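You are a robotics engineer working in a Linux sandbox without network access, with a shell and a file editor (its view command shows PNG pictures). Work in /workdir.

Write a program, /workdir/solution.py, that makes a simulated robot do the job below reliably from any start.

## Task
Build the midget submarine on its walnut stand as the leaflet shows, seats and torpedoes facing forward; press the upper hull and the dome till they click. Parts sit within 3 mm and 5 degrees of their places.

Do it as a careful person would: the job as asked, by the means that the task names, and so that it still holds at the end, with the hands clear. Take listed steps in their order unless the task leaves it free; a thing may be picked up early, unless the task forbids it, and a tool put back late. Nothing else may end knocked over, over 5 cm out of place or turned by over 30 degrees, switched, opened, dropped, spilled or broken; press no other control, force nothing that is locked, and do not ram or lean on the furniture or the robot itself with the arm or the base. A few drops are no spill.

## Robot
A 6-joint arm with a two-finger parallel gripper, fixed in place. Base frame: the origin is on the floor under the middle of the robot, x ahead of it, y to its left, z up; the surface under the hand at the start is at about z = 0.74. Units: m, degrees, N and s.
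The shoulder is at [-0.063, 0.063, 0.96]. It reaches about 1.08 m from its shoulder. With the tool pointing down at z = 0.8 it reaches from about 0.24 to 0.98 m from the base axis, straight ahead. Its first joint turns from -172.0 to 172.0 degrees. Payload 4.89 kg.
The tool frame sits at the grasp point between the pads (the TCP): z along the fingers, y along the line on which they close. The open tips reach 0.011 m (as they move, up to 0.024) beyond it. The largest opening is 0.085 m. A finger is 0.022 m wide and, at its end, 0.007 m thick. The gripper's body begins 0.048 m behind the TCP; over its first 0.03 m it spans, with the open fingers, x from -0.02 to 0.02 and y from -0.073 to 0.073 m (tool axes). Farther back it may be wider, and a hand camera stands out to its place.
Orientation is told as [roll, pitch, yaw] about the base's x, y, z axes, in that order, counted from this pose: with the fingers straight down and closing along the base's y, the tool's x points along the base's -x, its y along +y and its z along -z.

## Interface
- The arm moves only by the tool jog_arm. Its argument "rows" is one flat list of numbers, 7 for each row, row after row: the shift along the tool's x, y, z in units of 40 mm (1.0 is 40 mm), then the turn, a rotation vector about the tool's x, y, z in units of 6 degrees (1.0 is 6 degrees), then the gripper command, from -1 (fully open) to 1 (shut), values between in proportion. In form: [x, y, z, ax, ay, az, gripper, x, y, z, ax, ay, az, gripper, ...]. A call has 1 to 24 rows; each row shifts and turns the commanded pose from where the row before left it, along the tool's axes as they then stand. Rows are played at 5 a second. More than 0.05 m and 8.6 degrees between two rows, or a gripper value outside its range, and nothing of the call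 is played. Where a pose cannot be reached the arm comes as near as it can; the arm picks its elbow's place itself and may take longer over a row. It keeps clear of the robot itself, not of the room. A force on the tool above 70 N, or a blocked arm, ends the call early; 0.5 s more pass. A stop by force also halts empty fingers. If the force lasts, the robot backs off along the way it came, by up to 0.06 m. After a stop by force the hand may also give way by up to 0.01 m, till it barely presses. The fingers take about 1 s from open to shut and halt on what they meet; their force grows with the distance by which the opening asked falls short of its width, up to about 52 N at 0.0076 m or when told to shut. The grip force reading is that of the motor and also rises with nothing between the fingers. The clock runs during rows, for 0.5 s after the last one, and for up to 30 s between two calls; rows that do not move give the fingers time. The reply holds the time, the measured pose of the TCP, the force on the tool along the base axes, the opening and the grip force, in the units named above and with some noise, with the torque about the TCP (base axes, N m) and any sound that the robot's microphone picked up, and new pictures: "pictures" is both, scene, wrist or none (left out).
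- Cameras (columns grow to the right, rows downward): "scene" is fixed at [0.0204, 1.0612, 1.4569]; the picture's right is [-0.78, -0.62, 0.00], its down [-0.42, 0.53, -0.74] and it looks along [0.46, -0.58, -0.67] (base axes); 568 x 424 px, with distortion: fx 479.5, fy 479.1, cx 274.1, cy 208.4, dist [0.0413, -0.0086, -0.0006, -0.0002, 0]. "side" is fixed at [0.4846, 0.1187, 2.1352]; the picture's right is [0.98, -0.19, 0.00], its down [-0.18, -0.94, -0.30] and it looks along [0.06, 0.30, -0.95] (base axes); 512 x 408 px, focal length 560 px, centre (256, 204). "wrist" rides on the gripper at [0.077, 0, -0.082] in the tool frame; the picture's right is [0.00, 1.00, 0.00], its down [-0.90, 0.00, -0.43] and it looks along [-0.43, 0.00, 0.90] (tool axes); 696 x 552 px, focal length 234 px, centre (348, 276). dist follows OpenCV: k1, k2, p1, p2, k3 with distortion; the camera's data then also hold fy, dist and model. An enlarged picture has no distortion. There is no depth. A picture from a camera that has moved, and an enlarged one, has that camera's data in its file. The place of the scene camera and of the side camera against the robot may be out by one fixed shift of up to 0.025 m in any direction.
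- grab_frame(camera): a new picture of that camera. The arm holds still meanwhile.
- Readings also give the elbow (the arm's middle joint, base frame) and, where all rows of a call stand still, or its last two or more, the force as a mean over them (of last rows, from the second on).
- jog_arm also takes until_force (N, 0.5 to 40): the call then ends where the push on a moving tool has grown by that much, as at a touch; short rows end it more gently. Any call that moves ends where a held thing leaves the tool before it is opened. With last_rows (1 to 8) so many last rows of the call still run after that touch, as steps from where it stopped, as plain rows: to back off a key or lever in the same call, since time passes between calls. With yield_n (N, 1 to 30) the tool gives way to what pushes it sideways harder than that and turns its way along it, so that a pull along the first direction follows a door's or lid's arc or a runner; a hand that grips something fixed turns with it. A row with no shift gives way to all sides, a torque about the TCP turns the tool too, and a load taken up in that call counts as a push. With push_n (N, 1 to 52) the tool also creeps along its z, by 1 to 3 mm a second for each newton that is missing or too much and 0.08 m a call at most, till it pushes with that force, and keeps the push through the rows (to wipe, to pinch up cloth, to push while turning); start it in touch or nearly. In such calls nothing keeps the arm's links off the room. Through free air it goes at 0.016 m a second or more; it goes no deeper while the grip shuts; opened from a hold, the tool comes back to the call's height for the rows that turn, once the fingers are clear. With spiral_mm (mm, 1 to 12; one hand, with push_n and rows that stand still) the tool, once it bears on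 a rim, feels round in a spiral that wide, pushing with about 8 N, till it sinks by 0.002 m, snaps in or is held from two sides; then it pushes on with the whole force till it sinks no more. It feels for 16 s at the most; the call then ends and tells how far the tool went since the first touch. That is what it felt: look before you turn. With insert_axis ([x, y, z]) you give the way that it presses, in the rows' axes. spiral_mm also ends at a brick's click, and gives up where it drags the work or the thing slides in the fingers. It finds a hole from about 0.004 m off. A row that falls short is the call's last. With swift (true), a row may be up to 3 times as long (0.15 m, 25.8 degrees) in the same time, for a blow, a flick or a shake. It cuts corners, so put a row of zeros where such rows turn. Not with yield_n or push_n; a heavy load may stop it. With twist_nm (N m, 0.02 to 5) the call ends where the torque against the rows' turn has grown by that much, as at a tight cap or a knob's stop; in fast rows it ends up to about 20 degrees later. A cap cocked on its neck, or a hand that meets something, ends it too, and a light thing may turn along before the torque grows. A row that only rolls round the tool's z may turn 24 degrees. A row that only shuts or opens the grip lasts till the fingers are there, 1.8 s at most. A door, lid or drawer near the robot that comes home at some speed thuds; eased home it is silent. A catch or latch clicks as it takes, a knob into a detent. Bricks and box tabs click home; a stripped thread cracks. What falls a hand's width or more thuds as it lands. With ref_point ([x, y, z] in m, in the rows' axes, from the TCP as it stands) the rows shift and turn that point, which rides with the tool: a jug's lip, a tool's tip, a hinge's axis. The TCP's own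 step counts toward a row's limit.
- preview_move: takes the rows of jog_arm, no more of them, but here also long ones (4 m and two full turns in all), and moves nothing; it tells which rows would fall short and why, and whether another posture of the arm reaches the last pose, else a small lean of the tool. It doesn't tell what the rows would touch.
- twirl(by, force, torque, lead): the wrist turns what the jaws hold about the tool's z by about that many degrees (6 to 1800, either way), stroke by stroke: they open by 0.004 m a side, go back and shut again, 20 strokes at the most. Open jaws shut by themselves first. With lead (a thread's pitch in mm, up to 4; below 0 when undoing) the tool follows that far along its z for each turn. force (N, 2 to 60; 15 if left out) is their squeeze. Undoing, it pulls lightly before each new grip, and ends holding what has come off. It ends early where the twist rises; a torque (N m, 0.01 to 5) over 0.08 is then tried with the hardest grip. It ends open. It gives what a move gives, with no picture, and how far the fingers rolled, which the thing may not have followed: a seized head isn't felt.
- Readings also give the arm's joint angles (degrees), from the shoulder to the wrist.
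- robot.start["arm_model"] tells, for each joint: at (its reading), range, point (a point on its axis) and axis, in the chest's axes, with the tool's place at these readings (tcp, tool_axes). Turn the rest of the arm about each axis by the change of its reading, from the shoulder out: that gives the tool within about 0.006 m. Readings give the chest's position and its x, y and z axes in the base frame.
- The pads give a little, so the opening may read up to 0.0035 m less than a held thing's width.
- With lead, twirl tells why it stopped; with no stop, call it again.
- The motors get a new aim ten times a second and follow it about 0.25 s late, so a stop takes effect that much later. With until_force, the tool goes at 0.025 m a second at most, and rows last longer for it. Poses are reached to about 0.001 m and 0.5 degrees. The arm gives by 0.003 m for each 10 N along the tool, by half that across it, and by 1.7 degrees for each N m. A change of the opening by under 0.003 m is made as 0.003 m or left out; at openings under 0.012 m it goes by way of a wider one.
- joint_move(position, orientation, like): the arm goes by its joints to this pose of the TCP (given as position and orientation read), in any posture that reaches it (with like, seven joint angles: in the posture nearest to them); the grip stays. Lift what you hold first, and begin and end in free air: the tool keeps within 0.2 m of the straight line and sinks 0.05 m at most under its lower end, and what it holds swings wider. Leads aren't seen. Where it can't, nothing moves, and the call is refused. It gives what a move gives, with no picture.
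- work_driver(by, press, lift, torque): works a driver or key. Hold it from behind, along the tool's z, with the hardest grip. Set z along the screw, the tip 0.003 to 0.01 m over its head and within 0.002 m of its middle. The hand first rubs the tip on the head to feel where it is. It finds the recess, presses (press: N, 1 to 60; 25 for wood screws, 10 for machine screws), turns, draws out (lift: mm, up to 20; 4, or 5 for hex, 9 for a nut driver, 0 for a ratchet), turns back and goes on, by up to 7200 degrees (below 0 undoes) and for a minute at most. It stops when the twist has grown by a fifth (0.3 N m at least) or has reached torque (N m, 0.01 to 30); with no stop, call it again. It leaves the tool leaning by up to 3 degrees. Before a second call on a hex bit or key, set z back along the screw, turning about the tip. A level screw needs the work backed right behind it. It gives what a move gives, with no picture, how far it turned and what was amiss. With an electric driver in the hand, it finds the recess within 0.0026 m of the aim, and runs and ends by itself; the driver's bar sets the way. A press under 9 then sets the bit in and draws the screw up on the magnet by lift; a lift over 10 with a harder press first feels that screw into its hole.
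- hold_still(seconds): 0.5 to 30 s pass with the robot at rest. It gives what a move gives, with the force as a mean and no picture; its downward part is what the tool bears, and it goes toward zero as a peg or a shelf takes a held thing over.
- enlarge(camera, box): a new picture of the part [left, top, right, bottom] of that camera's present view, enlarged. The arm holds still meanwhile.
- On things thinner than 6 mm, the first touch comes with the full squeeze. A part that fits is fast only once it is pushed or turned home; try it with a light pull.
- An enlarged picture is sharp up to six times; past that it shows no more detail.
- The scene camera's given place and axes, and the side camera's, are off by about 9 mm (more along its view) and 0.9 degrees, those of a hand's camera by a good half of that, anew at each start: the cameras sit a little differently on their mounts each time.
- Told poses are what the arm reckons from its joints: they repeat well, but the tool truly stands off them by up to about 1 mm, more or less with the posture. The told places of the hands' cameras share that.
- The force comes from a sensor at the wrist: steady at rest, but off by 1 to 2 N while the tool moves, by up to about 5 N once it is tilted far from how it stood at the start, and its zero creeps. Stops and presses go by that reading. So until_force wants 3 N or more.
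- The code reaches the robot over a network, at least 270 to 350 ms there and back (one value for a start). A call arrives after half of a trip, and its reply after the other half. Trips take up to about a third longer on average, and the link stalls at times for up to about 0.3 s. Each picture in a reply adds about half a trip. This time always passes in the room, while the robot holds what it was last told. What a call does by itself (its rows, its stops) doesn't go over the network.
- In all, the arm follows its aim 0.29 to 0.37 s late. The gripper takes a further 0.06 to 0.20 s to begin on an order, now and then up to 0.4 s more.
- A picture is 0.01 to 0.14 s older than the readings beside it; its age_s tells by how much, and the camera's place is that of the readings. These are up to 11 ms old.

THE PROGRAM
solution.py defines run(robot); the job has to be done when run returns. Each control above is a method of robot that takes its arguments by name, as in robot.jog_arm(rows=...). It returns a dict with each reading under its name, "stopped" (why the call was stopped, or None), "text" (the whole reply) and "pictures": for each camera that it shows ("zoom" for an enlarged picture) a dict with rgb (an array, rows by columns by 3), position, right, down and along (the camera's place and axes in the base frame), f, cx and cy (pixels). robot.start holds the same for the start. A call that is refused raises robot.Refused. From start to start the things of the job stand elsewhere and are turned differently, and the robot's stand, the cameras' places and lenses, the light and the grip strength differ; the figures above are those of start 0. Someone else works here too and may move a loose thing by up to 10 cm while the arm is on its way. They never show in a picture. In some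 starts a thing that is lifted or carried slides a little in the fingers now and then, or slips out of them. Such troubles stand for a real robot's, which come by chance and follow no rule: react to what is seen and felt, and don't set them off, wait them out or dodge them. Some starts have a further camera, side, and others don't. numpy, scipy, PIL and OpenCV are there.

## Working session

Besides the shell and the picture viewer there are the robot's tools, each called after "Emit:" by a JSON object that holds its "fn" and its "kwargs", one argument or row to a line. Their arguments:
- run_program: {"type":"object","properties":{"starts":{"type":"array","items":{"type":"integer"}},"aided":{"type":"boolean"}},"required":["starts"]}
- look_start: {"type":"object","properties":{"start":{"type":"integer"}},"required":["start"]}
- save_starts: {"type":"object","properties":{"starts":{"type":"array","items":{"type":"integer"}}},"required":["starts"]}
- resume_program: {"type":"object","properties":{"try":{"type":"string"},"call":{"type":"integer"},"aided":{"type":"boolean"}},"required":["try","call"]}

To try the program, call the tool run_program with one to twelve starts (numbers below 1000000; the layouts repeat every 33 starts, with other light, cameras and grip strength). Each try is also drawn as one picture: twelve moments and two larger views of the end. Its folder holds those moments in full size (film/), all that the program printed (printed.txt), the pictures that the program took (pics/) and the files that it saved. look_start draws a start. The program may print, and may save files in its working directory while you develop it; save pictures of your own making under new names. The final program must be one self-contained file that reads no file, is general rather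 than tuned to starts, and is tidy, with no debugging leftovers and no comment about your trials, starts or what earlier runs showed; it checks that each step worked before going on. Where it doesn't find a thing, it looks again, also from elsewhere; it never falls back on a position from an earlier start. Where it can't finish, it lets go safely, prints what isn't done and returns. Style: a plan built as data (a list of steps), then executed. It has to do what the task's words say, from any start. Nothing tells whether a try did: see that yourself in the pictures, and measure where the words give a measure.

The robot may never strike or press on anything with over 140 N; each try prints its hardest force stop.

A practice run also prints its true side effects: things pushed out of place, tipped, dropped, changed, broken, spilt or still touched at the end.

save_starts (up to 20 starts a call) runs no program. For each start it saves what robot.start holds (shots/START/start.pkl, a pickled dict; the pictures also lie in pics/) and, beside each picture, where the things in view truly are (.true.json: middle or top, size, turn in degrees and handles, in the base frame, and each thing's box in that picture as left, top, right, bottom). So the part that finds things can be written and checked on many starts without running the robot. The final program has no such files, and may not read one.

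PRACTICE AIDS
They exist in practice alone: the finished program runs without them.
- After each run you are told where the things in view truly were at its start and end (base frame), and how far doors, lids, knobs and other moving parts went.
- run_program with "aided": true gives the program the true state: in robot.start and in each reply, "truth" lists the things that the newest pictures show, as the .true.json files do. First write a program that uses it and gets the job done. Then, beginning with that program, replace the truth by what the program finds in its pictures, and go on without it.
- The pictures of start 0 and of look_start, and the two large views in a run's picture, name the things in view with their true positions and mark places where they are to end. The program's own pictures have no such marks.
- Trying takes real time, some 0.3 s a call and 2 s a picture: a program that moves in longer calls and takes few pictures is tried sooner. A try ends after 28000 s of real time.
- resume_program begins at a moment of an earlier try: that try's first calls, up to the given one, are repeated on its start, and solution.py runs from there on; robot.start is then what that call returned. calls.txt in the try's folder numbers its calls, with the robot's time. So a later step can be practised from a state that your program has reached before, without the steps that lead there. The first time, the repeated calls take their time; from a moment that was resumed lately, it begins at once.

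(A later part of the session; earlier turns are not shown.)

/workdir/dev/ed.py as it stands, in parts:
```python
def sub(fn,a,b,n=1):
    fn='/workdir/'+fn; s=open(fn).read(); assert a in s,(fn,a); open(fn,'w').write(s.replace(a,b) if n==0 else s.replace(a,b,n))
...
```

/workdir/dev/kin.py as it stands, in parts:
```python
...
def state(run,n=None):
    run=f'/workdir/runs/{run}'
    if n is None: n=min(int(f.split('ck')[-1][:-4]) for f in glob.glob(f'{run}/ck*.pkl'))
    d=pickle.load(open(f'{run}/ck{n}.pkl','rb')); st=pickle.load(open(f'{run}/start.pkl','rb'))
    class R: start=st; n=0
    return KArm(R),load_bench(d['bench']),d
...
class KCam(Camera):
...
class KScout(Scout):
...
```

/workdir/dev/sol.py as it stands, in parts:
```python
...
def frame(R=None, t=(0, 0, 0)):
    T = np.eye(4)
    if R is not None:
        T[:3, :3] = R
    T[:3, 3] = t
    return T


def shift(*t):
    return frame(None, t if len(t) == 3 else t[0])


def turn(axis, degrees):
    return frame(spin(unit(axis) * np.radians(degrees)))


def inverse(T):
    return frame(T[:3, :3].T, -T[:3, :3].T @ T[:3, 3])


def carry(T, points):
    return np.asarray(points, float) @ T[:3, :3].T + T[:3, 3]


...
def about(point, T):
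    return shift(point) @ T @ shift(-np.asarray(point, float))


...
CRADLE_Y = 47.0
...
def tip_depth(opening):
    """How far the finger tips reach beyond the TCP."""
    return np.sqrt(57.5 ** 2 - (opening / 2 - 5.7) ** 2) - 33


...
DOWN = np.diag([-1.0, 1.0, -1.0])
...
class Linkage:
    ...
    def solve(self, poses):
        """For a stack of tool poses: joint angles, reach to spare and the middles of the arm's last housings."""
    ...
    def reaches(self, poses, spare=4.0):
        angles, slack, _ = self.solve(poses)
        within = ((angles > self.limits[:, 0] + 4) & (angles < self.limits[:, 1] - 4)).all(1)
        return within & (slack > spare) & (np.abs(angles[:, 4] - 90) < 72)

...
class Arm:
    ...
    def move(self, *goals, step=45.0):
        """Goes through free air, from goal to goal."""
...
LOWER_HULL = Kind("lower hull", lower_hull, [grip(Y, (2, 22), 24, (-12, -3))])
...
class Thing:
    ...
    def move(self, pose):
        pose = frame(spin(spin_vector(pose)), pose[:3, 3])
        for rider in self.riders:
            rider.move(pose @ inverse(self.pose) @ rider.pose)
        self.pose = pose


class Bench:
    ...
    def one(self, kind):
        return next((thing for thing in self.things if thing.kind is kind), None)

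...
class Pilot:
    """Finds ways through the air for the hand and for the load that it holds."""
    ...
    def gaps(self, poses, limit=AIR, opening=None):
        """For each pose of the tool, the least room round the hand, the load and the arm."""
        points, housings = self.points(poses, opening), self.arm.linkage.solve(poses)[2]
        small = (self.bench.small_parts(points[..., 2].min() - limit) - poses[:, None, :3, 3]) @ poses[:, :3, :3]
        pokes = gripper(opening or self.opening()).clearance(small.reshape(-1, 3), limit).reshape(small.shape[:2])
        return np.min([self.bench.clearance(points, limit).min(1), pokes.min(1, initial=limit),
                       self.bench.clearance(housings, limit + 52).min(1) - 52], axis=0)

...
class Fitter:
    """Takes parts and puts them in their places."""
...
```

```bash
cd /workdir; cat src/80_scout.py
```

```text
# ---------------------------------------------------------------- looking for things and at them

# Spots on the mat with the heading, slant and rise from which they are seen to calibrate the camera.
CALIBRATION = (((-200, -20), -70, 35, 20), ((0, -30), -145, 30, 20), ((0, 0), -95, 35, 15), ((-280, 20), 0, 15, 10),
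               ((0, -60), 0, -5, 5), ((280, 20), 0, 15, 10), ((200, -20), 80, 35, 20), ((0, -30), 140, 30, 20))
# Rows across the mat with their least slant, and the stations along each.
SWEEP = ((-110, 15, (400, 200, 0, -200, -400)), (120, 5, (-400, -200, 0, 200, 400)))
# The heights over the mat at which a fallen part may lie on the stand or in the boat.
LEDGES = (18, 60)


def heading_of(mat):
    return np.degrees(np.arctan2(mat[1, 1], mat[0, 1]))


def find_mat(arm, camera):
    """Calibrates the camera on the mat and returns the mat's frame; each time it fails, it looks from elsewhere."""
    views = [View(picture) for picture in arm.robot.start["pictures"].values()]
    for veer in (0, 15, -15, 30):
        with contextlib.suppress(Trouble):
            mat, wide, close = rough_mat(views), [], []
            for spot, heading, slant, rise in CALIBRATION:
                pose = camera.stance(carry(mat, (*spot, 0)), heading_of(mat) + heading + veer, slant, 270, rise)
                if arm.linkage.reaches(pose[None])[0]:
                    arm.move(pose)
                    wide.append(camera.shoot())
                    close.append(camera.shoot((174, 30), 2))
            views += wide
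            camera.mount, mat = calibrate(wide, close, mat)
            return mat
    raise Trouble("the camera could not be calibrated on the mat")


class Scout:
    """Keeps the bench's record of things true to what the camera sees."""

    def __init__(self, camera, pilot):
        self.camera, self.pilot, self.bench, self.arm = camera, pilot, pilot.bench, pilot.arm
        self.headings = itertools.cycle((0, 25, -25, 60, -60))
        self.phantoms = []

    def usable(self, poses):
        poses = np.array(poses)
        poses = poses[self.arm.linkage.reaches(poses, 8)]
        return poses[self.pilot.gaps(poses, 30) >= 30] if len(poses) else poses

    def sweep(self):
        """Pictures of the whole mat and of the table round it, each time from other sides."""
        views, mat, heading = [], self.bench.mat, heading_of(self.bench.mat) + next(self.headings)
        for across, least, stations in SWEEP:
            for along in stations:
                poses = self.usable([self.camera.stance(carry(mat, (along, across, 0)), heading, slant, distance, 15)
                                     for distance in (265, 340) for slant in range(least, 50, 5)])
                if len(poses):
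                    self.pilot.travel(poses[0])
                    views += [self.camera.shoot((left, 50), 2) for left in
                              (174 if along < -300 else 348, 174 if along > 300 else 0)]
        return views

    def take_stock(self, focus=None):
        """Looks the bench over, most closely round a focus, and finds anew whatever is not where it was."""
        bench, views = self.bench, [] if focus is None else self.close_ups(padded(focus[None], 70), 3)
        views += self.sweep()
        if bench.leaflet is None:
            bench.leaflet = find_leaflet(views, bench.mat)
            if bench.leaflet:
                bench.add_fixture(bench.leaflet, bench.mat)
        evidence = [Evidence(view) for view in views]
        for item in evidence if bench.leaflet else ():
            item.cover(bench.leaflet, bench.mat)
        stand = bench.one(STAND)
        doubtful = []
        for thing in [thing for thing in bench.things if thing.root is not stand]:
            find = judge(thing.kind, thing.pose, evidence, bench.blockers(thing))
            if not plausible(find) or find.worth < 0.6 * thing.worth:
                bench.things.remove(thing)
                doubtful.append(thing)
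        if stand:
            self.follow(stand, evidence)
        for thing, item in itertools.product(bench.things, evidence):
            item.explain(thing)
        for k, kind in enumerate(INVENTORY):
            if sum(thing.kind is kind for thing in bench.things) < INVENTORY[:k + 1].count(kind):
                self.seek(kind, evidence, [thing.pose for thing in doubtful if thing.kind is kind], focus)
        for rest in find_rests(evidence, bench.mat):
            if bench.rest_at(rest.middle) is None:
                bench.add_fixture(rest, np.eye(4))
        if stand := bench.one(STAND):
            self.survey(stand)

    def follow(self, stand, evidence):
        """Finds the stand with all that is built on it, in case it was moved."""
        bench, whole = self.bench, stand.whole
        blockers = bench.blockers(*stand.family)
        find = judge(whole, stand.pose, evidence, blockers)
        if not convincing(find):
            find = search(whole, evidence, bench.mat, blockers)
        if not plausible(find):
            raise Trouble("the stand is not in sight")
        stand.move(find.pose)

    def seek(self, kind, evidence, last_poses, focus):
        """Searches for a thing: where it was, on the mat and the table, and on the stand and the boat.

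        Finds that did not bear a closer look are passed over, till nothing else is left.
        """
        bench, stand, blockers = self.bench, self.bench.one(STAND), self.bench.blockers()
        fresh = [item.without([thing for thing in self.phantoms if thing.kind is kind]) for item in evidence]
        finds = [search(kind, fresh, bench.mat, blockers)]
        if kind is PERISCOPE:
            last_poses = last_poses + [shift(*rest.middle[:2], bench.mat[2, 3]) for rest in find_rests(fresh, bench.mat)]
        places = [carrier.pose @ shift(step.place) for step in PLAN if step.kind is kind and (carrier := bench.one(step.carrier))]
        if stand and not any(thing.kind is kind for thing in bench.things):
            last_poses = last_poses + places
        finds += [judge(kind, pose, fresh, blockers, (5, 3, 2, 1.2, 0.7)) for pose in last_poses]
        if focus is not None and max(find.worth for find in finds) < 0.5:
            finds.append(search(kind, fresh, bench.mat, blockers, carry(inverse(bench.mat), focus)[:2], (90, 90)))
        for level in LEDGES if stand and max(find.worth for find in finds) < 0.5 else ():
            finds.append(search(kind, fresh, stand.pose @ shift(0, 35, level), blockers, (0, 0), (170, 70)))
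        find = max(finds, key=lambda find: find.worth)
        if not plausible(find):
            self.phantoms = [thing for thing in self.phantoms if thing.kind is not kind]
            return
        bench.things.append(Thing(kind, kind.nearest_twin(find.pose, bench.mat), find.worth))
        for item in evidence:
            item.explain(bench.things[-1])

    def stances(self, points, count, *left_out):
        """Tool poses from which some points are in plain sight, each from another side."""
        target = (points.min(0) + points.max(0)) / 2
        distance = 150 + 0.6 * np.linalg.norm(points - target, axis=1).max()
        poses = self.usable([self.camera.stance(target, heading, slant, distance + extra, np.clip(35 - slant, 0, 20))
                             for heading in range(0, 360, 20) for slant in (20, 38, 55) for extra in (0, 50, 110)])
        if not len(poses):
            raise Trouble("there is no place to look from")
        near = [(shape, pose) for shape, pose in self.bench.blockers(*left_out)
                if np.linalg.norm(carry(pose, shape.middle) - target) < shape.radius + 150]
        sights = (poses @ self.camera.mount)[:, :3, 3] - target
        worth = np.array([1.5 * np.mean(~hidden(points, target + sight, near)) - np.linalg.norm(sight) / 300
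                          - abs(angle(sight, Z) - 42) / 100 for sight in sights])
        chosen, here, sides = [], self.arm.pose, unit(sights[:, :2])
        for _ in range(count):
            spread = np.min([np.minimum(np.linalg.norm(sides - sides[k], axis=1), 1.35) for k in chosen] or [0], axis=0)
            joints = self.arm.linkage.solve(np.r_[[here], poses])[0]
            chosen.append(np.argmax(worth + spread - np.abs(joints[1:] - joints[0]).max(1) / 600))
            here = poses[chosen[-1]]
        return poses[chosen]

    def close_ups(self, points, count, *left_out):
        views = []
        self.pilot.open_hand()
        for pose in self.stances(points, count, *left_out):
            self.pilot.travel(pose)
            views.append(self.camera.frame_up(padded(points, 14)))
        return views

    def examine(self, thing):
        """Measures a loose thing from close by, and from all round if it is tipped, unclear or has moved."""
        for count in (2, 4, 4, 4)[angle(thing.pose[:3, 2], Z) > 10 and thing.kind.axle is not X:]:
            before, views = thing.pose, self.close_ups(thing.points, count, thing)
            find = self.recognise(thing, views)
            pose = lettering_up(find.pose, views) if thing.kind is NAMEPLATE else find.pose
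            thing.move(thing.kind.nearest_twin(pose, before))
            if thing.kind.same(pose, before, 10, 181 if count > 2 else 30) and (count > 2 or find.support > 0.55):
                return thing.move(self.measure(thing, views).pose)
        raise Trouble(f"the {thing.kind.name} cannot be made out")

    def recognise(self, thing, views):
        """Finds a loose thing in close-ups of where it was; if it is not there, it is struck from the record."""
        bench, kind = self.bench, thing.kind
        known, blockers = [other for other in bench.things if other is not thing], bench.blockers(thing)
        evidence = [Evidence(view, known) for view in views]
        find = judge(kind, thing.pose, evidence, blockers)
        if not convincing(find):
            find = search(kind, evidence, bench.mat, blockers, carry(inverse(bench.mat), thing.middle)[:2], (50, 50))
        find = disambiguate(kind, find, evidence, bench.mat, blockers, thorough=True)
        if not convincing(find):
            bench.things.remove(thing)
            self.phantoms.append(thing)
            raise Trouble(f"the {kind.name} is not where it was")
        return find

    def measure(self, thing, views):
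        """Fits a thing freely, from where it is thought to be."""
        return best_fit(thing.kind.shape, thing.pose, views, self.bench.blockers(thing),
                        hops_along(*thing.pose[:3, :3].T), slack=(4, 4, 4, 5, 5, 5))

    def confirm(self, part, place, views):
        """A part's fit: square in its place, unless it clearly lies otherwise. The boat as a whole may heel."""
        square = fit(part.kind.shape, part.kind.nearest_twin(place, part.pose), views, self.bench.blockers(part),
                     (2, 1.5, 1, 0.7), (0.2, 0.2, 0.2, 0.01, 0.01, 0.5))
        odds = -1 if part.kind is LOWER_HULL else 0.22
        free = self.measure(part, views) if square.support < 0.9 - odds else square
        return square if square.support > free.support - odds else free

    def align(self, thing, views):
        """Shifts the stand on the mat till a thing of the assembly, with what is mounted on it, fits the views."""
        found = best_fit(thing.whole.shape, thing.pose, views, self.bench.blockers(*thing.family),
                         hops_along(*thing.pose[:3, :2].T, lengths=(3,)), slack=(3, 3, 0.01, 0.001, 0.001, 1))
        if found.support < 0.4:
            raise Trouble(f"the {thing.kind.name} is not where it should be")
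        thing.root.move(found.pose @ inverse(thing.pose) @ thing.root.pose)

    def survey(self, stand):
        """Measures the stand from all round; it is taken to lie flat on the mat."""
        flat = swing(stand.pose[:3, 2], Z) @ frame(stand.pose[:3, :3])
        stand.move(shift(*stand.pose[:2, 3], self.bench.mat[2, 3]) @ flat)
        self.align(stand, self.close_ups(stand.points, 3, *stand.family))

    def sight(self, thing, points):
        """Places a thing as it lies from where the hand now is: by its own edges, or by all that is joined to it."""
        for subject, room, enough in ((thing, 0, 0.42), (thing.root, 60, 0.34)):
            kind, view = subject.whole if room else thing.kind, self.camera.frame_up(padded(points, room))
            pivot = carry(inverse(subject.pose), points.mean(0))
            found = fit(kind.shape, subject.pose, [view], self.bench.blockers(*subject.family if room else [thing]),
                        (2.5, 1.5, 1, 0.7), (0.6, 0.6, 0.02 if thing.root.kind is STAND else 0.15, 0.001, 0.001, 0.5), pivot=pivot)
            moved = apart(found.pose @ shift(pivot), subject.pose @ shift(pivot))
            if found.support > enough and found.length > 40 and np.all(np.less(moved, (2.5, 3))):
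                return thing.root.move(found.pose @ inverse(subject.pose) @ thing.root.pose)
        raise Trouble(f"the {thing.kind.name} is not where it was")

    def sight_load(self, doubt=0.0):
        """Measures how the load sits between the fingers; tells whether it has slid.

        From one picture, a slide downwards looks much like a shift across. So the load is taken to sit
        as it was gripped, or else to have sunk, or else to have turned too, unless the edges say otherwise.
        """
        arm, kind, guess, closing = self.arm, self.arm.load.kind, self.arm.load_pose, self.arm.pose[:3, 1]
        view = self.camera.frame_up(padded(carry(guess, kind.outermost), 12))
        view.screens.pop()
        down = unit(closing * closing[2] - Z)
        pivot = carry(arm.hold, (0, 0, tip_depth(arm.opening) - 5))
        fitting = dict(shape=kind.shape, guess=guess, views=[view], blockers=(), pivot=pivot, blind=closing)
        sliding = dict(fitting, drift=0.3, axes=np.array([np.cross(closing, down), closing, down]).T)
        turns = [about(carry(guess, pivot), turn(closing, degrees)) for degrees in (5, -5, 12, -12)]
        fits = (fit(**fitting, reaches=(2.5, 1.5, 1, 0.6), slack=(0.5, 0.5, 0.1, 0.1, 0.5, 0.1), axes=arm.pose[:3, :3]),
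                best_fit(**sliding, hops=hops_along(down), slack=(0.03, 0.3, 8, 0.3, 0.5, 0.3)),
                best_fit(**sliding, hops=(hops_along(down) + turns) * 2, slack=(0.03, 0.3, 8, 0.3, 10, 0.3)))
        strayed = np.linalg.norm(carry(fits[0].pose, pivot) - carry(guess, pivot)) > 0.9
        choice = np.argmax([found.support - odds * (1 - doubt) for found, odds in zip(fits, (0.3 * strayed, 0.12, 0.24))])
        if fits[choice].support < 0.4 or not kind.same(fits[choice].pose, guess, 20, 30):
            raise Trouble(f"the {kind.name} has shifted in the fingers")
        arm.hold = inverse(fits[choice].pose) @ arm.pose
        return choice > 0


def lettering_up(pose, views):
    """The nameplate's pose, or that pose upside down if the lettering lies in its lower half."""
    def roughness(pose):
        x, z = np.meshgrid(np.arange(-29, 29, 0.5), np.arange(14.3, 17.5, 0.5))
        strips = [sample(view.shades, view.project(carry(pose, np.stack(
            [x, 0 * x + 2.04 * np.sign(carry(inverse(pose), view.eye)[1]), z], -1)))) for view in views]
        return np.percentile(np.abs(np.diff(strips, axis=2)).mean(-1), 70, axis=(1, 2)).sum()

    flipped = pose @ half_turn(X, NAMEPLATE.shape.middle)
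    return flipped if roughness(flipped) > roughness(pose) else pose


def padded(points, by):
    return (points[:, None] + by * np.r_[np.eye(3), -np.eye(3)]).reshape(-1, 3)


def plausible(find):
    return find.worth > 0.1


def convincing(find):
    return find.worth > 0.15 and find.support > 0.4
```

```bash
cd /workdir; cat src/85_hands.py src/90_build.py; cat dev/t11.py
```

```text
# ---------------------------------------------------------------- taking and placing

HOVER = 32.0
SQUEEZE = 8.0
TOUCH = 5.0
PULL = 8.0
TRIES = [0.55 * np.sqrt(k) * np.array([np.cos(2.4 * k), np.sin(2.4 * k), 0]) for k in range(12)]
# The cradle arms clasp the pillars without any play. So the arms of one side go down beside the pillars
# and bear on them while the others are lowered: (across, up, roll in degrees) from the first touch.
ROCKING = ((-1, 2.4, 2), (-1, -1.3, 2), (3, -1.3, 2), (3, -2.6, 2), (3, -2.6, -1), (0, -2.6, 0))


class Fitter:
    """Takes parts and puts them in their places."""

    def __init__(self, scout):
        self.scout, self.pilot, self.bench, self.arm = scout, scout.pilot, scout.bench, scout.arm

    def take(self, thing, plan):
        arm, back = self.arm, shift(0, 0, -HOVER)
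        thing.pose, arm.asked = plan.source, plan.opening
        self.pilot.travel(thing.pose @ plan.hold @ back)
        self.scout.sight(thing, padded(thing.points, 10))
        tool = thing.pose @ plan.hold
        arm.settle(tool @ back, tool[:3, 2], np.zeros((1, 3)), min(0.9, (plan.opening - plan.width) / 6))
        if arm.feel(tool, TOUCH, 5):
            raise Trouble("the fingers met something on their way")
        arm.set_opening(plan.width - SQUEEZE)
        if not -2.5 < arm.opening - plan.width < 1.5:
            raise Trouble("the fingers did not close on it")
        off = inverse(tool) @ arm.pose
        self.bench.things.remove(thing)
        arm.load, arm.hold = thing, plan.hold @ shift(off[0, 3], 0, off[2, 3]) @ frame(spin(spin_vector(off) * Y))
        lifts = np.array([shift(0, 0, height) @ arm.aim for height in range(28, 4, -2)])
        if arm.feel(lifts[np.argmax(self.pilot.gaps(lifts, 8).round())], PULL, 4):
            self.let_go(plan.opening)
            raise Trouble("it is stuck")

    def stand_off(self, tool, way, least):
        """How far back along the way the hand and its load are clear of everything."""
        distances = least + np.arange(0, 60, 3.0)
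        poses = np.array([shift(-way * distance) @ tool for distance in distances])
        return distances[np.argmax(np.minimum(self.pilot.gaps(poses, 8), 7.5) + 99 * self.arm.linkage.reaches(poses, 2))]

    def insert(self, step, carrier, local):
        """Feels the load into its place, from a little to one side whenever it lands on the rim.

        A load that twice stops at the same depth in its guide is home, too: it has slid in the fingers.
        """
        arm, corners, stops = self.arm, self.arm.load.kind.outermost, []
        way = carrier.pose[:3, :3] @ step.way
        ahead = corners @ local[:3, :3].T @ step.way
        leading = corners[ahead > ahead.max() - step.depth - 0.5]
        back = shift(-way * self.stand_off(carrier.pose @ local @ arm.hold, way, step.depth + 7))
        self.pilot.travel(back @ carrier.pose @ local @ arm.hold)
        for k, offset in enumerate(TRIES):
            if k % 3 == 0:
                if self.scout.sight_load(k / len(TRIES)):
                    self.check_hold(carrier.pose @ local, way)
                self.scout.sight(carrier, padded(carry(carrier.pose @ local, corners), 25))
            tool = shift(carry(swing(Z, way), offset)) @ carrier.pose @ local @ arm.hold
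            arm.settle(back @ tool, way, carry(inverse(arm.hold), 0.6 * leading + 0.4 * leading.mean(0)),
                       0.35 + np.ptp(leading, axis=0).max() / 1200)
            short = self.seat(step, tool, way)
            if short < (5 if step.click else 2) or any(abs(short - stop) < 0.8 for stop in stops):
                return
            stops += [short] * int(short < min(step.depth - 2.5, 7) and not step.rock)
            if arm.feel(back @ tool, PULL, 4):
                return
        raise Trouble("it does not go into its place")

    def seat(self, step, tool, way):
        """Lowers the load and, if it has entered its guide, pushes it home; returns by how much it stays short."""
        def short(pose):
            return (tool - pose)[:3, 3] @ way

        arm, free = self.arm, self.arm.force
        arm.feel(shift(way * (4 if step.push else -0.5)) @ tool, TOUCH, 1.5)
        if short(arm.pose) > step.depth - 2.5 or not step.push:
            return short(arm.pose)
        for side in SIDES * 2 if step.rock else ():
            top = short(arm.pose)
            self.rock(step.rock, side)
            if short(arm.press(way, 12, free, 3)) < max(top - 0.6, 1):
                arm.press(way, 28, free, 3)
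                return 0.0
        return short(arm.press(way, 9, free, short(arm.pose) + 1.5))

    def rock(self, pivot, side):
        arm, poses = self.arm, [self.arm.aim]
        for across, up, roll in ROCKING:
            goal = arm.load_pose @ shift(0, side * across, up) @ about(pivot, turn(X, side * roll)) @ arm.hold
            poses += arm.line(poses[-1], goal, 0.7, 0.5) + [goal]
        arm.play(poses[1:], rest=1)

    def point_at(self, *spots):
        """Brings the shut fingers over the easiest of some spots; returns the tool's pose that touches it."""
        arm, over = self.arm, shift(0, 0, 12)
        tools = np.array([spot @ turn(Z, yaw) @ frame(DOWN) @ shift(0, 0, -tip_depth(0))
                          for spot in spots for yaw in (0, 90, 180, 270)])
        joints = arm.linkage.solve(np.r_[[arm.pose], tools])[0]
        room = np.minimum(self.pilot.gaps(over @ tools, 10, 2), self.pilot.gaps(shift(0, 0, 4) @ tools, 10, 2) + 6)
        tool = tools[np.argmax(room + 99 * arm.linkage.reaches(over @ tools) - np.abs(joints[1:] - joints[0]).max(1) / 400)]
        self.pilot.travel(self.pilot.raised(tool, self.bench.top() + 15))
        arm.set_opening(0)
        self.pilot.travel(over @ tool)
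        arm.settle(over @ tool, -Z, np.zeros((1, 3)), 0.6)
        return tool

    def click(self, spot):
        """Presses down at a spot till it clicks."""
        arm, tool = self.arm, self.point_at(spot)
        free = arm.force
        if arm.feel(shift(0, 0, -8) @ tool, TOUCH, 1.5):
            arm.press(-Z, 56, free, 8)
        arm.move(shift(0, 0, 25) @ arm.aim, step=12)

    def right(self, hull):
        """Brings a boat that heels over back onto an even keel, by a push on its higher cradle or torpedo."""
        arm, rise = self.arm, hull.pose[2, 1]
        side = np.sign(rise)
        laden = any(side * carry(inverse(hull.pose), rider.middle)[1] > 40 for rider in hull.riders)
        x, y, radius = (10, CRADLE_Y, 9.08) if laden else (60, CRADLE_Y + 11, 1.5)
        axle = hull.pose @ shift(x, side * y, -15.3)
        tool = self.point_at(*(axle @ turn(X, -side * lean) @ shift(0, 0, radius) for lean in (20, 32)))
        arm.feel(shift(0, 0, -(y + 6) * abs(rise)) @ tool, 20, 1)
        arm.move(arm.aim @ shift(0, 0, -20), step=10)

    def rate_hold(self, poses, way=-Z):
        """What it would cost to set the load into each pose, held as it is."""
        arm = self.arm
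        holds = Holds(*map(np.array, ([arm.hold], [arm.opening], [-1.0], [0.0], [0.0])))
        return rate_holds(self.bench, arm.linkage, arm.load, holds, poses, RELEASE, way).cost[:, 0]

    def check_hold(self, goal, way):
        if self.rate_hold(goal[None], way)[0] == np.inf:
            raise Trouble("it has slid too far in the fingers")

    def set_down(self, goal, opening):
        arm, above = self.arm, shift(0, 0, 20)
        self.pilot.travel(above @ goal @ arm.hold)
        with contextlib.suppress(Trouble):
            self.scout.sight_load()
        if not arm.feel(shift(0, 0, -6) @ goal @ arm.hold, 4, 2):
            arm.feel(shift(0, 0, -25) @ arm.aim, 4, 2)
        self.let_go(opening)

    def put_back(self):
        """Lays the load on a free spot or where it was taken from, or else straight down."""
        arm, load, opening = self.arm, self.arm.load, self.arm.opening + 6
        places = lay_bys(self.bench, load, steady_downs(load.kind)) + [load.pose[None]]
        places += lay_bys(self.bench, load, [-arm.load_pose[2, :3]])
        costs = [np.minimum(self.rate_hold(poses), 99) + 0.3 * k for k, poses in enumerate(places)]
        for k in np.argsort([cost.min() for cost in costs]):
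            with contextlib.suppress(Trouble):
                if arm.load:
                    self.set_down(places[k][costs[k].argmin()], opening)
        if arm.load:
            arm.feel(shift(0, 0, -400) @ arm.aim, 4, 5)
            self.let_go(opening)

    def let_go(self, opening):
        arm, thing = self.arm, self.arm.load
        thing.pose, arm.load = arm.load_pose, None
        self.bench.things.append(thing)
        arm.set_opening(opening)
        backs = along_z(np.tile(arm.aim, (9, 1, 1)), -np.linspace(HOVER, 0, 9))
        arm.move(backs[np.argmax(np.r_[arm.linkage.reaches(backs[:-1], 2), True])], step=8)

    def withdraw(self):
        """Empties the hand and takes it out from among the things."""
        arm = self.arm
        if arm.load:
            self.put_back()
        elif self.pilot.gaps(arm.pose[None], 10)[0] < 10:
            arm.set_opening(max(arm.asked, arm.opening + 5))
            arm.feel(arm.aim @ shift(0, 0, -HOVER), 15, 5)


# ---------------------------------------------------------------- carrying out the plan

TRIES_PER_STEP = 12
TOLERANCE = (2.4, 4.0)
MOST_HEEL = 1.5
SNAGS = (Trouble, ValueError, IndexError, cv2.error)


class Builder:
    """Works through the steps of the plan."""

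    def __init__(self, scout):
        self.scout, self.fitter, self.bench, self.arm = scout, Fitter(scout), scout.bench, scout.arm
        self.done, self.clicks_before, self.tries = {}, {}, Counter()
        self.surveyed, self.focus = False, None

    def left(self):
        return [step for step in PLAN if step.label not in self.done]

    def silent(self, step):
        """Whether the step's click is still to be heard."""
        return bool(step.click) and self.arm.clicks == self.clicks_before.setdefault(step.label, self.arm.clicks)

    def build(self):
        """Goes on till the plan is done and reviewed, or one step has failed too often; returns what is not done."""
        while True:
            step = next(iter(self.left()), None)
            label = step.label if step else "last look"
            self.tries[label] += 1
            if self.tries[label] > TRIES_PER_STEP:
                return [step.label for step in self.left()] or [label]
            try:
                if not self.surveyed:
                    self.fitter.withdraw()
                    self.scout.take_stock(self.focus)
                    self.surveyed = True
                if not step or step.kind is UPPER_HULL or self.tries[label] % 4 == 0:
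                    self.review()
                if not step:
                    return [f"the click of the {step.label}" for step in PLAN if self.silent(step)]
                self.advance(step)
            except SNAGS as snag:
                print(f"{label}: {snag}")
                self.surveyed, self.focus = False, np.r_[self.arm.pose[:2, 3], self.bench.mat[2, 3] + 20]

    def advance(self, step):
        """Carries the step's part once: to its place or, if it has to be turned over, to a spot on the mat."""
        bench, fitter = self.bench, self.fitter
        carrier = bench.one(step.carrier)
        loose = [thing for thing in bench.things if thing.kind is step.kind and not thing.carrier]
        if not carrier or not loose:
            raise Trouble(f"the {(step.kind if carrier else step.carrier).name} is not in sight")
        place = carrier.pose @ shift(step.place)
        if step.kind is LOWER_HULL:
            self.make_room(Thing(LOWER_HULL, place))
        part = min(loose, key=lambda thing: apart(thing.pose, place)[0])
        if not step.kind.same(part.pose, place, 6, 10) or not self.check(step, part, carrier):
            self.scout.examine(part)
            self.clicks_before[step.label] = self.arm.clicks
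            goals = np.array([goal for twin in step.kind.twins for goal in variants(step.kind, place @ twin, 2.5)])
            whim = 0.5 * max(self.tries[step.label] - 3, 0)
            plan = plan_carry(bench, self.arm.linkage, part, goals, place[:3, :3] @ step.way, whim)
            local = inverse(carrier.pose) @ plan.goal
            fitter.take(part, plan)
            if not plan.final:
                return fitter.set_down(plan.goal, plan.release)
            fitter.insert(step, carrier, local)
            fitter.let_go(plan.release)
        if self.silent(step):
            fitter.click(carrier.pose @ shift(step.place) @ shift(step.click))
            self.tries[step.label, "press"] += 1
        if not self.check(step, part, carrier):
            raise Trouble("it does not sit in its place")
        if self.silent(step) and self.tries[step.label, "press"] < 3:
            raise Trouble("it has not clicked")
        part.carrier, self.done[step.label] = carrier, part
        carrier.riders.append(part)

    def make_room(self, hull):
        """Carries the loose parts aside that would be hard to get at under the hull."""
        def cost(part):
            return rate_holds(bench, linkage, part, holds_of(part.kind), np.array(variants(part.kind, part.pose)), PICK).cost.min()

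        bench, linkage = self.bench, self.arm.linkage
        for part in [thing for thing in bench.things if thing.kind.shape.radius < 60 and not thing.carrier]:
            if LOWER_HULL.shape.clearance(carry(inverse(hull.pose), part.points), 70).min() < 70:
                bench.things.append(hull)
                hampered = cost(part)
                bench.things.remove(hull)
                if hampered > cost(part) + 1.2:
                    self.scout.examine(part)
                    spots = lay_bys(bench, part, [-part.pose[2, :3], *steady_downs(part.kind)])
                    plan = plan_carry(bench, linkage, part, spots[self.tries[LOWER_HULL.name] % len(spots) - 1], -Z)
                    self.fitter.take(part, plan)
                    self.fitter.set_down(plan.goal, plan.release)

    def sits(self, step, part, carrier, views):
        """Whether the views show the part in its place."""
        place = carrier.pose @ shift(step.place)
        found = self.scout.confirm(part, place, views)
        if found.support > 0.4 and found.length > 25:
            part.move(found.pose)
            return step.kind.same(part.pose, place, *TOLERANCE)
        return False

    def check(self, step, part, carrier):
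        """Whether a close look shows the part in its place."""
        views = self.scout.close_ups(padded(part.points, 8), 2, *part.family)
        self.scout.align(carrier, views)
        return self.sits(step, part, carrier, views)

    def review(self):
        """Looks over all that is mounted: rights the boat if it heels, and takes up anew what has left its place."""
        scout, stand, hull = self.scout, self.bench.one(STAND), self.done.get(LOWER_HULL.name)
        if not hull:
            return
        for _ in range(4):
            views = scout.close_ups(np.concatenate([thing.points for thing in stand.family]), 4, *stand.family)
            hull.move(scout.measure(hull, views).pose)
            if abs(90 - angle(hull.pose[:3, 1], Z)) < MOST_HEEL or self.tries["righting"] > 5:
                break
            self.tries["righting"] += 1
            self.fitter.right(hull)
        shut_in = [step.label for step in PLAN if step.place[2] == POCKET_FLOOR and UPPER_HULL.name in self.done]
        for step in PLAN:
            part = self.done.get(step.label)
            if part and step.kind not in (LOWER_HULL, UPPER_HULL) and step.label not in shut_in:
                pose = part.pose
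                in_place = self.sits(step, part, part.carrier, views)
                part.move(pose)
                if not in_place and not self.check(step, part, part.carrier):
                    self.undo(part)
                    raise Trouble(f"the {step.label} has left its place")

    def undo(self, part):
        """Counts a part, and all that was mounted on it, as loose again."""
        part.carrier.riders.remove(part)
        for thing in part.family:
            self.done = {label: other for label, other in self.done.items() if other is not thing}
            thing.carrier, thing.riders = None, []

    def retire(self):
        """Lets go of whatever is held and raises the hand clear of the work."""
        with contextlib.suppress(*SNAGS):
            self.fitter.withdraw()
            pilot = self.scout.pilot
            pilot.travel(pilot.raised(self.arm.pose, self.bench.mat[2, 3] + 230))


def run(robot):
    arm = Arm(robot)
    camera = Camera(arm)
    try:
        bench = Bench(find_mat(arm, camera))
    except Trouble as trouble:
        print(f"Nothing is done: {trouble}.")
        return
    builder = Builder(Scout(camera, Pilot(arm, bench)))
    left = builder.build()
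    builder.retire()
    print(f"Not done: {', '.join(left)}." if left else "The submarine is built.")
from kin import *
import sol
arm,bench,d=state('027_start12',722); cam=KCam(arm); cam.mount=d['mount']; sc=KScout(cam,Pilot(arm,bench)); f=Fitter(sc); arm.bench=bench
hull=bench.one(LOWER_HULL); p=hull.pose
for roll in (3.5,-3.5):
    hull.move(p@about((0,0,-34),turn(X,roll))); sc.pilot.open_hand(); f.right(hull); print(rel(hull.pose,arm.pose))
```

```bash
cd /workdir; cat dev/wrap.py dev/kin.py dev/p.sh dev/look.py dev/show.py dev/t10.py dev/ed.py build.sh
```

```text
"""dev wrapper: logging proxy, checkpoints"""
import sys,pickle,time,os,traceback; sys.path.insert(0,'/workdir/dev')
import sol
from sol import *
np.set_printoptions(suppress=True,precision=2,linewidth=200)
KINDS={k.name:k for k in INVENTORY}
class Proxy:
    def __init__(s,robot,start=None,n=0):
        s.r=robot; s.start=start or robot.start; s.n=n; s.Refused=robot.Refused; s.verbose=False
    def __getattr__(s,name):
        f=getattr(s.r,name)
        def g(**k):
            rep=f(**k); s.n+=1
            if rep.get('stopped') or s.verbose and name!='enlarge' or 'click' in rep['text'] or 'thud' in rep['text']:
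                print('   #%d %s t=%.1f'%(s.n,name,rep['time_s']),{a:b for a,b in k.items() if a!='rows'},len(k.get('rows',[]))//7,np.array(rep['position'])*1000,rep['orientation'],'F',rep['wrist_force'],'M',rep['moment'],'op',rep['opening'],rep['finger_force'],'|',rep['stopped'],[l for l in rep['text'].split('\n') if 'click' in l or 'thud' in l],[k for k in rep if k not in s.start and k not in ('text','stopped','mean force')] if 'click' in rep['text'] else '')
            odd=[l for l in rep['text'].split('\n') if l.split(':')[0] not in USUAL and not l.startswith(('stopped','joints allow'))]
            if odd and name=='jog_arm': print('   #%d ODD'%s.n,odd,[k for k in rep if k not in s.start and k not in USUAL])
            return rep
        return g
USUAL={'time_s','position','orientation','wrist_force','mean force','moment','opening','finger_force','joint angles','elbow','chest position','chest axes','',"joints allow a turn about the tool's z of"}
SHOTS=[]
_shoot=Camera.shoot
def shoot(self,*a,**k):
    v=_shoot(self,*a,**k); v.n=self.arm.robot.n
    with open('shots.pkl','ab') as f: pickle.dump(dict(n=v.n,f=v.f,centre=v.centre,tool=v.tool,opening=self.arm.opening,load=self.arm.load and (self.arm.load.kind.name,self.arm.load_pose),mount=self.mount,cast=v.cast),f)
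    return v
Camera.shoot=shoot
def dump_bench(b):
    ix={id(t):i for i,t in enumerate(b.things)}
    return dict(mat=b.mat,things=[(t.kind.name,t.pose,t.carrier is not None,[ix[id(r)] for r in t.riders]) for t in b.things],worth=[t.worth for t in b.things],
        fixtures=[(f.kind.shape.solids,f.pose) for f in b.fixtures[1:]],leaflet=b.leaflet and b.leaflet.solids)
def load_bench(d):
    b=Bench(d['mat']); b.things=[Thing(KINDS[n],p) for n,p,_,_ in d['things']]
    for t,(_,_,m,r) in zip(b.things,d['things']): t.riders=[b.things[i] for i in r]; [setattr(q,'carrier',t) for q in t.riders]
    for t,w in zip(b.things,d.get('worth',[])): t.worth=w
    for so,p in d['fixtures']: b.add_fixture(Shape(so),p)
    b.leaflet=d['leaflet'] and Shape(d['leaflet'])
    return b
def checkpoint(robot,cam,bench,extra=None,tag=''):
    if not os.path.exists('start.pkl'): pickle.dump(robot.start,open('start.pkl','wb'))
    pickle.dump(dict(n=robot.n,mount=cam.mount,bench=dump_bench(bench),asked=cam.arm.asked,extra=extra),open('ck%d.pkl'%robot.n,'wb'))
    print('== checkpoint',robot.n,tag,'t=%.0f cpu=%.0f'%(cam.arm.reply['time_s'],time.process_time()))
def restore(robot,run,n):
    d=pickle.load(open(f'/workdir/runs/{run}/ck{n}.pkl','rb'))
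    px=Proxy(robot,pickle.load(open(f'/workdir/runs/{run}/start.pkl','rb')),n)
    arm=Arm(px); arm.note(robot.start); arm.aim=arm.pose; arm.asked=d['asked']; cam=Camera(arm); cam.mount=d['mount']
    return px,arm,cam,load_bench(d['bench']),d['extra']
def rel(ref,T):
    D=inverse(ref)@T; return 't%s r%s'%(D[:3,3].round(2),np.degrees(spin_vector(D)).round(2))
def show_bench(b):
    for t in b.things: print('  ',t.kind.name,carry(inverse(b.mat),t.middle).round(1),'tilt %.1f'%angle(t.pose[:3,2],Z),'base',t.middle.round(1))
    print('   rests',[carry(inverse(b.mat),f.middle).round().tolist() for f in b.fixtures[1:]])
def logged(cls,name,fn):
    f=getattr(cls,name); inner=getattr(sol,fn)
    def g(self,*a,**k):
        def fit2(shape,guess,views,*b,**c):
            r=inner(shape,guess,views,*b,**c); kn=next((k.name for k in INVENTORY if k.shape is shape),'whole'); print('    %s %s #%s: %s sup %.2f len %d'%(name,kn,views[-1].n,rel(guess,r.pose),r.support,r.length))
            with open('fits.pkl','ab') as fh: pickle.dump(dict(name=name,kind=kn,guess=guess,pose=r.pose,views=[v.n for v in views],bench=[(t.kind.name,t.pose) for t in self.bench.things]),fh)
            return r
        setattr(sol,fn,fit2)
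        try: return f(self,*a,**k)
        finally: setattr(sol,fn,inner)
    setattr(cls,name,g)
for n,fn in (('sight','fit'),('measure','best_fit'),('align','best_fit')): logged(Scout,n,fn)
_cf=Scout.confirm
def cf(self,part,place,views):
    f0=sol.fit; out=[]
    def f(*a,**k):
        r=f0(*a,**k)
        if not out: out.append(r); print('    square %s #%s: %s sup %.2f len %d'%(part.kind.name,views[-1].n,rel(a[1],r.pose),r.support,r.length))
        return r
    sol.fit=f
    try: r=_cf(self,part,place,views)
    finally: sol.fit=f0
    with open('fits.pkl','ab') as fh: pickle.dump(dict(name='confirm',kind=part.kind.name,guess=place,pose=r.pose,views=[v.n for v in views],bench=[(t.kind.name,t.pose) for t in self.bench.things]),fh)
    print('  RESULT',part.kind.name,'square' if r is out[0] else 'FREE',rel(place,part.kind.nearest_twin(r.pose,place)),'%.2f/%d'%(r.support,r.length)); return r
Scout.confirm=cf
_sl=Scout.sight_load
def sl(self,*x):
    a=self.arm; g=a.load_pose; out=[]; f0,b0=sol.fit,sol.best_fit
    def f(*x,**k):
        r=f0(*x,**k)
        if not out: out.append(r)
        return r
    def b(*x,**k): r=b0(*x,**k); out.append(r); return r
    sol.fit,sol.best_fit=f,b; slid=None
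    try: slid=_sl(self,*x); return slid
    finally:
        sol.fit,sol.best_fit=f0,b0; print('    %s #%d'%('SLID '+rel(g,a.load_pose) if slid else 'load',a.robot.n),*['%s %.2f/%d |'%(rel(g,r.pose),r.support,r.length) for r in out])
        with open('fits.pkl','ab') as fh: pickle.dump(dict(name='load',kind=a.load.kind.name,guess=g,pose=a.load_pose,views=[a.robot.n]),fh)
Scout.sight_load=sl
_seek=Scout.seek
def seek(self,kind,*ev):
    n=len(self.bench.things); _seek(self,kind,*ev); t=self.bench.things[-1] if len(self.bench.things)>n else None
    if getattr(self,'n_stock',0)>1 or not t or t.worth<.3: print('    seek',kind.name,t and '%.2f %s tilt %d'%(t.worth,carry(inverse(self.bench.mat),t.middle).round(),angle(t.pose[:3,2],Z)))
Scout.seek=seek
_ts=Scout.take_stock
def ts(self,*a): self.n_stock=getattr(self,'n_stock',0)+1; _ts(self,*a); print('  stock taken t=%.0f cpu=%.0f'%(self.arm.reply['time_s'],time.process_time()))
Scout.take_stock=ts
def tolog(): sys.stdout=open('log.txt','w',buffering=1)
def verbose():
    """logs takes, seats, presses, results; checkpoints after each step"""
    take,seat,press,check,rock,play=Fitter.take,Fitter.seat,Arm.press,Builder.check,Fitter.rock,Arm.play
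    def take2(s,thing,plan):
        print('TAKE',thing.kind.name,'final %d cost %.1f w %.1f open %d/%d tilt %d>%d'%(plan.final,plan.cost,plan.width,plan.opening,plan.release,angle((plan.source@plan.hold)[:3,2],-Z),angle((plan.goal@plan.hold)[:3,2],-Z)),'tip',carry(plan.hold,(0,0,tip_depth(plan.width))).round(1),'axis',plan.hold[:3,1].round(),'#%d t=%.0f'%(s.arm.robot.n,s.arm.reply['time_s']))
        take(s,thing,plan); print('    held: op %.1f f %s'%(s.arm.opening,s.arm.reply['finger_force']))
    def seat2(s,step,tool,way):
        g=tool@inverse(s.arm.hold); s.goal=g; r=seat(s,step,tool,way); print('  in %.1f'%r,rel(g,s.arm.load_pose),'#%d'%s.arm.robot.n); return r
    def rock2(s,*a): rock(s,*a); print('  rocked',rel(s.goal,s.arm.load_pose))
    def press2(s,way,force,free,reach):
        out=[]; p0=s.pose
        def play2(*a,**k): r=play(s,*a,**k); out.append('%.1f:%.0f'%((s.pose-p0)[:3,3]@way,(free-s.force)@way)); return r
        s.play=play2
        try: return press(s,way,force,free,reach)
        finally: del s.play; print('  press',force,' '.join(out))
    right=Fitter.right
    def right2(s,hull): print('RIGHTING %.1f'%(90-angle(hull.pose[:3,1],Z))); right(s,hull); print('  force',s.arm.force)
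    Fitter.right=right2
    adv=Builder.advance
    def adv2(s,step,*a):
        checkpoint(s.arm.robot,s.scout.camera,s.bench,{k:s.bench.things.index(t) for k,t in s.done.items()},'before '+step.label); adv(s,step,*a)
    Builder.advance=adv2
    Fitter.take,Fitter.seat,Arm.press,Fitter.rock=take2,seat2,press2,rock2
"""kinematic dry run of the whole plan from a checkpoint, no vision, no physics"""
from wrap import *
import glob
def state(run,n=None):
    run=f'/workdir/runs/{run}'
    if n is None: n=min(int(f.split('ck')[-1][:-4]) for f in glob.glob(f'{run}/ck*.pkl'))
    d=pickle.load(open(f'{run}/ck{n}.pkl','rb')); st=pickle.load(open(f'{run}/start.pkl','rb'))
    class R: start=st; n=0
    return KArm(R),load_bench(d['bench']),d
class KArm(Arm):
    rows=0; worst=99
    def play(s,poses,rest=0,**o):
        s.rows+=len(poses)+rest+4
        if len(poses):
            if not s.linkage.reaches(np.array(poses),0).all(): print('     !! unreachable rows',traceback.extract_stack(limit=3)[0].name)
            if getattr(s,'bench',None) and traceback.extract_stack(limit=3)[0].name in('travel','click','right','let_go'): s.audit([s.pose]+list(poses))
            s.pose=s.aim=poses[-1]
        s.opening=max(s.asked,getattr(s,'width',0))
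    def audit(s,poses):
        P=[between(A,B,k) for A,B in zip(poses,poses[1:]) for k in (.25,.5,.75,1)]; worst=(99,)
        for i,T in enumerate(P):
            op=round(max(s.asked,getattr(s,'width',0)) if s.load or i>16 else s.opening+(s.asked-s.opening)*i/16)
            for t in s.bench.things:
                if np.linalg.norm(t.middle-T[:3,3])<t.kind.shape.radius+150: worst=min(worst,(gripper(op).clearance(carry(inverse(T)@t.pose,t.kind.fine_skin),4).min(),t.kind.name,i,len(P),op))
        if worst[0]<.7: print('     !! close',worst,[f.name for f in traceback.extract_stack(limit=6)[:-2]])
    def settle(s,goal,*a): s.play([goal])
    def press(s,*a): return s.pose
    def feel(s,goal,force,step):
        f=sys._getframe(1).f_code.co_name
        if f=='set_down': s.play(s.line(s.aim,shift(0,0,6)@goal,step)); return True
        s.play(s.line(s.aim,goal,step)); return f=='click'
class KCam(Camera):
    def frame_up(s,*a): pass
class KScout(Scout):
    def examine(s,t): s.close_ups(t.points,2,t)
    def sight(s,*a): pass
    def sight_load(s,*a): return False
    def measure(s,t,v): return Fit(t.pose,1,99)
    def confirm(s,t,p,v): return Fit(t.pose,1,99)
    def align(s,*a): pass
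    def take_stock(s,*a): pass
class KFit(Fitter):
    def take(s,thing,plan):
        s.log.append('%s%s(%.1f %d>%d w%d/%d)'%(thing.kind.name,'' if plan.final else '*',plan.cost,angle((plan.source@plan.hold)[:3,2],-Z),angle((plan.goal@plan.hold)[:3,2],-Z),plan.width,plan.opening)) if plan.cost>s.show or not plan.final else 0
        s.arm.width=plan.width; Fitter.take(s,thing,plan)
    def seat(s,step,tool,*a): s.arm.pose=s.arm.aim=tool; return 0.
    def let_go(s,o): s.arm.width=0; Fitter.let_go(s,o)
    def click(s,*a): Fitter.click(s,*a); s.arm.clicks+=1; return True
def dry(run,n=None,show=1.5,edit=None):
    arm,bench,d=state(run,n); cam=KCam(arm); cam.mount=d['mount']; b=Builder(KScout(cam,Pilot(arm,bench))); b.fitter=KFit(b.scout); b.fitter.log=[]; b.fitter.show=show
    b.done={k:bench.things[i] for k,i in (d['extra'] or {}).items()}; b.surveyed=True; sol.TRIES_PER_STEP=5; t=time.process_time()
    if edit: edit(bench)
    if os.environ.get('AUDIT'): arm.bench=bench
    b.build(); print(run,'left',len(b.left()),'rows %ds cpu %ds'%(arm.rows/5,time.process_time()-t),' '.join(b.fitter.log)); return b
if __name__=='__main__':
    for r in sys.argv[1:]: dry(r)
#!/bin/bash
# print a run's log without the noise; third argument: further pattern to leave out
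d=$(ls -d /workdir/runs/${1}); sed 's/the force on the tool changed by.*got//' $d/log.txt | grep -v "stopped in row [0-9]*:  \[\]" | grep -Ev "${3:-xxxxx}" | sed -E 's/\[ +/[/g; s/ +\]/]/g; s/([0-9.]) +/\1 /g' | cut -c1-${2:-200}
"""python look.py run n1 n2 ... -> /tmp/a.png : a sheet of shots"""
from data import *
def look(run,ns,w=348,cols=4,out='/tmp/a.png',gamma=.7):
    S=Shots(run); ims=[]
    for n in ns:
        im=(255*(S[n].rgb/255.)**gamma).astype('u1'); im=cv2.resize(im,(w,w*im.shape[0]//im.shape[1]),interpolation=cv2.INTER_AREA); im=cv2.resize(im,(w,w*552//696)); cv2.putText(im,str(n),(4,16),0,.6,(255,255,0),2); ims.append(im)
    ims+=[0*ims[0]]*(-len(ims)%cols); cv2.imwrite(out,np.vstack([np.hstack(ims[i:i+cols]) for i in range(0,len(ims),cols)])[...,::-1])
if __name__=='__main__':
    S=Shots(sys.argv[1]); ns=[]
    for a in sys.argv[2:]:
        if '-' in a: lo,hi=map(int,a.split('-')); ns+=[n for n in sorted(S.meta) if lo<=n<=hi]
        else: ns.append(int(a))
    print(ns); look(sys.argv[1],ns,*((348,4) if len(ns)<=16 and len(ns)>6 else (464,3) if len(ns)<=6 else (232,6)))
"""python show.py run n [run n ...]: the fits that end at these shots, drawn over their views"""
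from data import *
ims=[]; A=sys.argv[1:]
for run,n in zip(A[::2],A[1::2]):
    S=Shots(run)
    for f in S.fits:
        if f['views'][-1]==int(n):
            for m in f['views']:
                im=cv2.resize(over(S[m],[(KINDS[f['kind']].shape,f['pose'])]),(464,368),interpolation=cv2.INTER_AREA); cv2.putText(im,'%s %d %s'%(run[4:],m,f['name']),(4,16),0,.6,(255,255,0),2); ims.append(im)
ims+=[0*ims[0]]*(-len(ims)%3); cv2.imwrite('/tmp/a.png',np.vstack([np.hstack(ims[i:i+3]) for i in range(0,len(ims),3)])[...,::-1])
from data import *
import wrap
from kin import state
def scout_at(run,n):
    import os
    cks=sorted(int(f.split('ck')[-1][:-4]) for f in glob.glob(f'/workdir/runs/{run}/ck*.pkl')); arm,bench,d=state(run,max(c for c in cks if c<=n))
    cam=Camera(arm); cam.mount=d['mount']; return Scout(cam,Pilot(arm,bench))
if __name__=='__main__':
  for run,ns in (('027_start13',(615,617)),('027_start27',(87,89)),('027_start1',(942,944)),('027_start4',(717,719))):
    S=Shots(run); sc=scout_at(run,ns[0]+50); views=[S[n] for n in ns]; st=sc.bench.one(STAND); t=time.time()
    sc.align(st,views); p=sc.bench.one(NAMEPLATE); p.pose=st.pose@shift(PLAN[0].place); sc.confirm(p,p.pose,views); print(time.time()-t)
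  for run,n,car in (('027_start1',673,LOWER_HULL),('027_start5',623,UPPER_HULL),('027_start23',506,UPPER_HULL),('027_start27',653,UPPER_HULL)):
    S=Shots(run); sc=scout_at(run,n); v=S[n]; sc.camera.frame_up=lambda *a:v; c=sc.bench.one(car)
    try: sc.sight(c,c.points)
    except Trouble as e: print(e)
def sub(fn,a,b,n=1):
    fn='/workdir/'+fn; s=open(fn).read(); assert a in s,(fn,a); open(fn,'w').write(s.replace(a,b) if n==0 else s.replace(a,b,n))
def cut(fn,a,b,new):
    """replace from marker a up to (not including) marker b; b=None: to the end"""
    fn='/workdir/'+fn; s=open(fn).read(); i=s.index(a); j=len(s) if b is None else s.index(b,i+1); open(fn,'w').write(s[:i]+new+s[j:])
#!/bin/bash
# concatenates src into dev/sol.py (for development) 
cd /workdir; cat src/*.py > dev/sol.py
```

```bash
cd /workdir/dev; cat > t12.py <<'EOF'
from kin import *
import sol
arm,bench,d=state('027_start12',722); cam=KCam(arm); cam.mount=d['mount']; sc=KScout(cam,Pilot(arm,bench)); f=Fitter(sc); arm.bench=bench
hull=bench.one(LOWER_HULL); p=hull.pose
print([ (t.kind.name,t.carrier is not None) for t in bench.things])
pilot=sc.pilot
for roll in (3.5,-3.5):
    hull.move(p@about((0,0,-34),turn(X,roll)))
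    rise=hull.pose[2,1]; side=np.sign(rise)
    laden = any(side * carry(inverse(hull.pose), rider.middle)[1] > 40 for rider in hull.riders)
    x, y, radius = (10, CRADLE_Y, 9.08) if laden else (60, CRADLE_Y + 11, 1.5)
    axle = hull.pose @ shift(x, side * y, -15.3)
    print(roll,side,laden)
    for lean in (0,10,20,32):
        spot=axle @ turn(X, -side * lean) @ shift(0, 0, radius)
        tools = np.array([spot @ turn(Z, yaw) @ frame(DOWN) @ shift(0, 0, -tip_depth(0)) for yaw in (0, 90, 180, 270)])
        print(lean,pilot.gaps(shift(0,0,12)@tools,30,2),pilot.gaps(shift(0,0,4)@tools,30,2),arm.linkage.solve(shift(0,0,12)@tools)[1],arm.linkage.reaches(shift(0,0,12)@tools))
EOF
python t12.py
```

```text
[('stand', False), ('nameplate', True), ('lower hull', True), ('motor', True), ('engine', True), ('battery', True), ('battery', True), ('seat', True), ('seat', True), ('bulkhead', True), ('bulkhead', True), ('upper hull', True), ('tail fin', True), ('bow casing', True), ('conning tower', True), ('air mast', True), ('periscope', True), ('dome', True), ('propeller', True), ('torpedo', False), ('torpedo', True)]
3.5 1.0 True
0 [-4.77 11.81 -4.77  8.68] [-4.48  3.9  -4.47  3.9 ] [71.82 71.82 71.82 71.82] [ True  True  True  True]
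10 [ 8.56 11.73  7.35 10.13] [5.   3.77 5.   3.77] [20.89 20.89 20.89 20.89] [ True  True  True  True]
20 [11.46 11.58 11.47 11.58] [5.1  3.63 5.11 3.63] [-30.32 -30.32 -30.32 -30.32] [False False False False]
32 [10.18 10.52 10.19 11.05] [4.44 3.28 4.46 3.28] [-90.19 -90.19 -90.19 -90.19] [False False False False]
-3.5 -1.0 False
0 [3.03 0.42 3.03 5.17] [2.35 1.02 2.35 3.28] [134.13 134.13 134.13 134.13] [ True  True  True  True]
10 [13.05 13.02 13.05  7.57] [8.37 7.35 8.37 1.59] [183.18 183.18 183.18 183.18] [ True  True  True  True]
20 [11.81 12.96 11.81 12.96] [7.54 7.32 7.54 7.32] [229.93 229.93 229.93 229.93] [ True  True  True  True]
32 [10.51 12.84 10.51 12.35] [6.78 7.26 6.78 7.26] [279.91 279.91 279.91 279.91] [ True  True  True  True]
```

```bash
cd /workdir/dev; python - <<'EOF'
from ed import *
sub('src/85_hands.py','for lean in (20, 32)))','for lean in (10, 15, 22)))')
EOF
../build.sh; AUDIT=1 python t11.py
```

```text
     !! close (np.float64(-2.6340351151783983), 'torpedo', 58, 60, 0) ['<module>', 'right', 'feel']
     !! close (np.float64(-1.3170861047834208), 'torpedo', 0, 16, 0) ['<module>', 'right', 'move']
t[ 9.99 56.1  34.3 ] r[ 122.05 -122.05   10.68]
     !! close (np.float64(-2.741329651719809), 'lower hull', 67, 68, 0) ['<module>', 'right', 'feel']
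     !! close (np.float64(-1.4876915172746195), 'lower hull', 0, 12, 0) ['<module>', 'right', 'move']
t[ 59.99 -65.65  25.41] r[-122.05  122.05   10.68]
```

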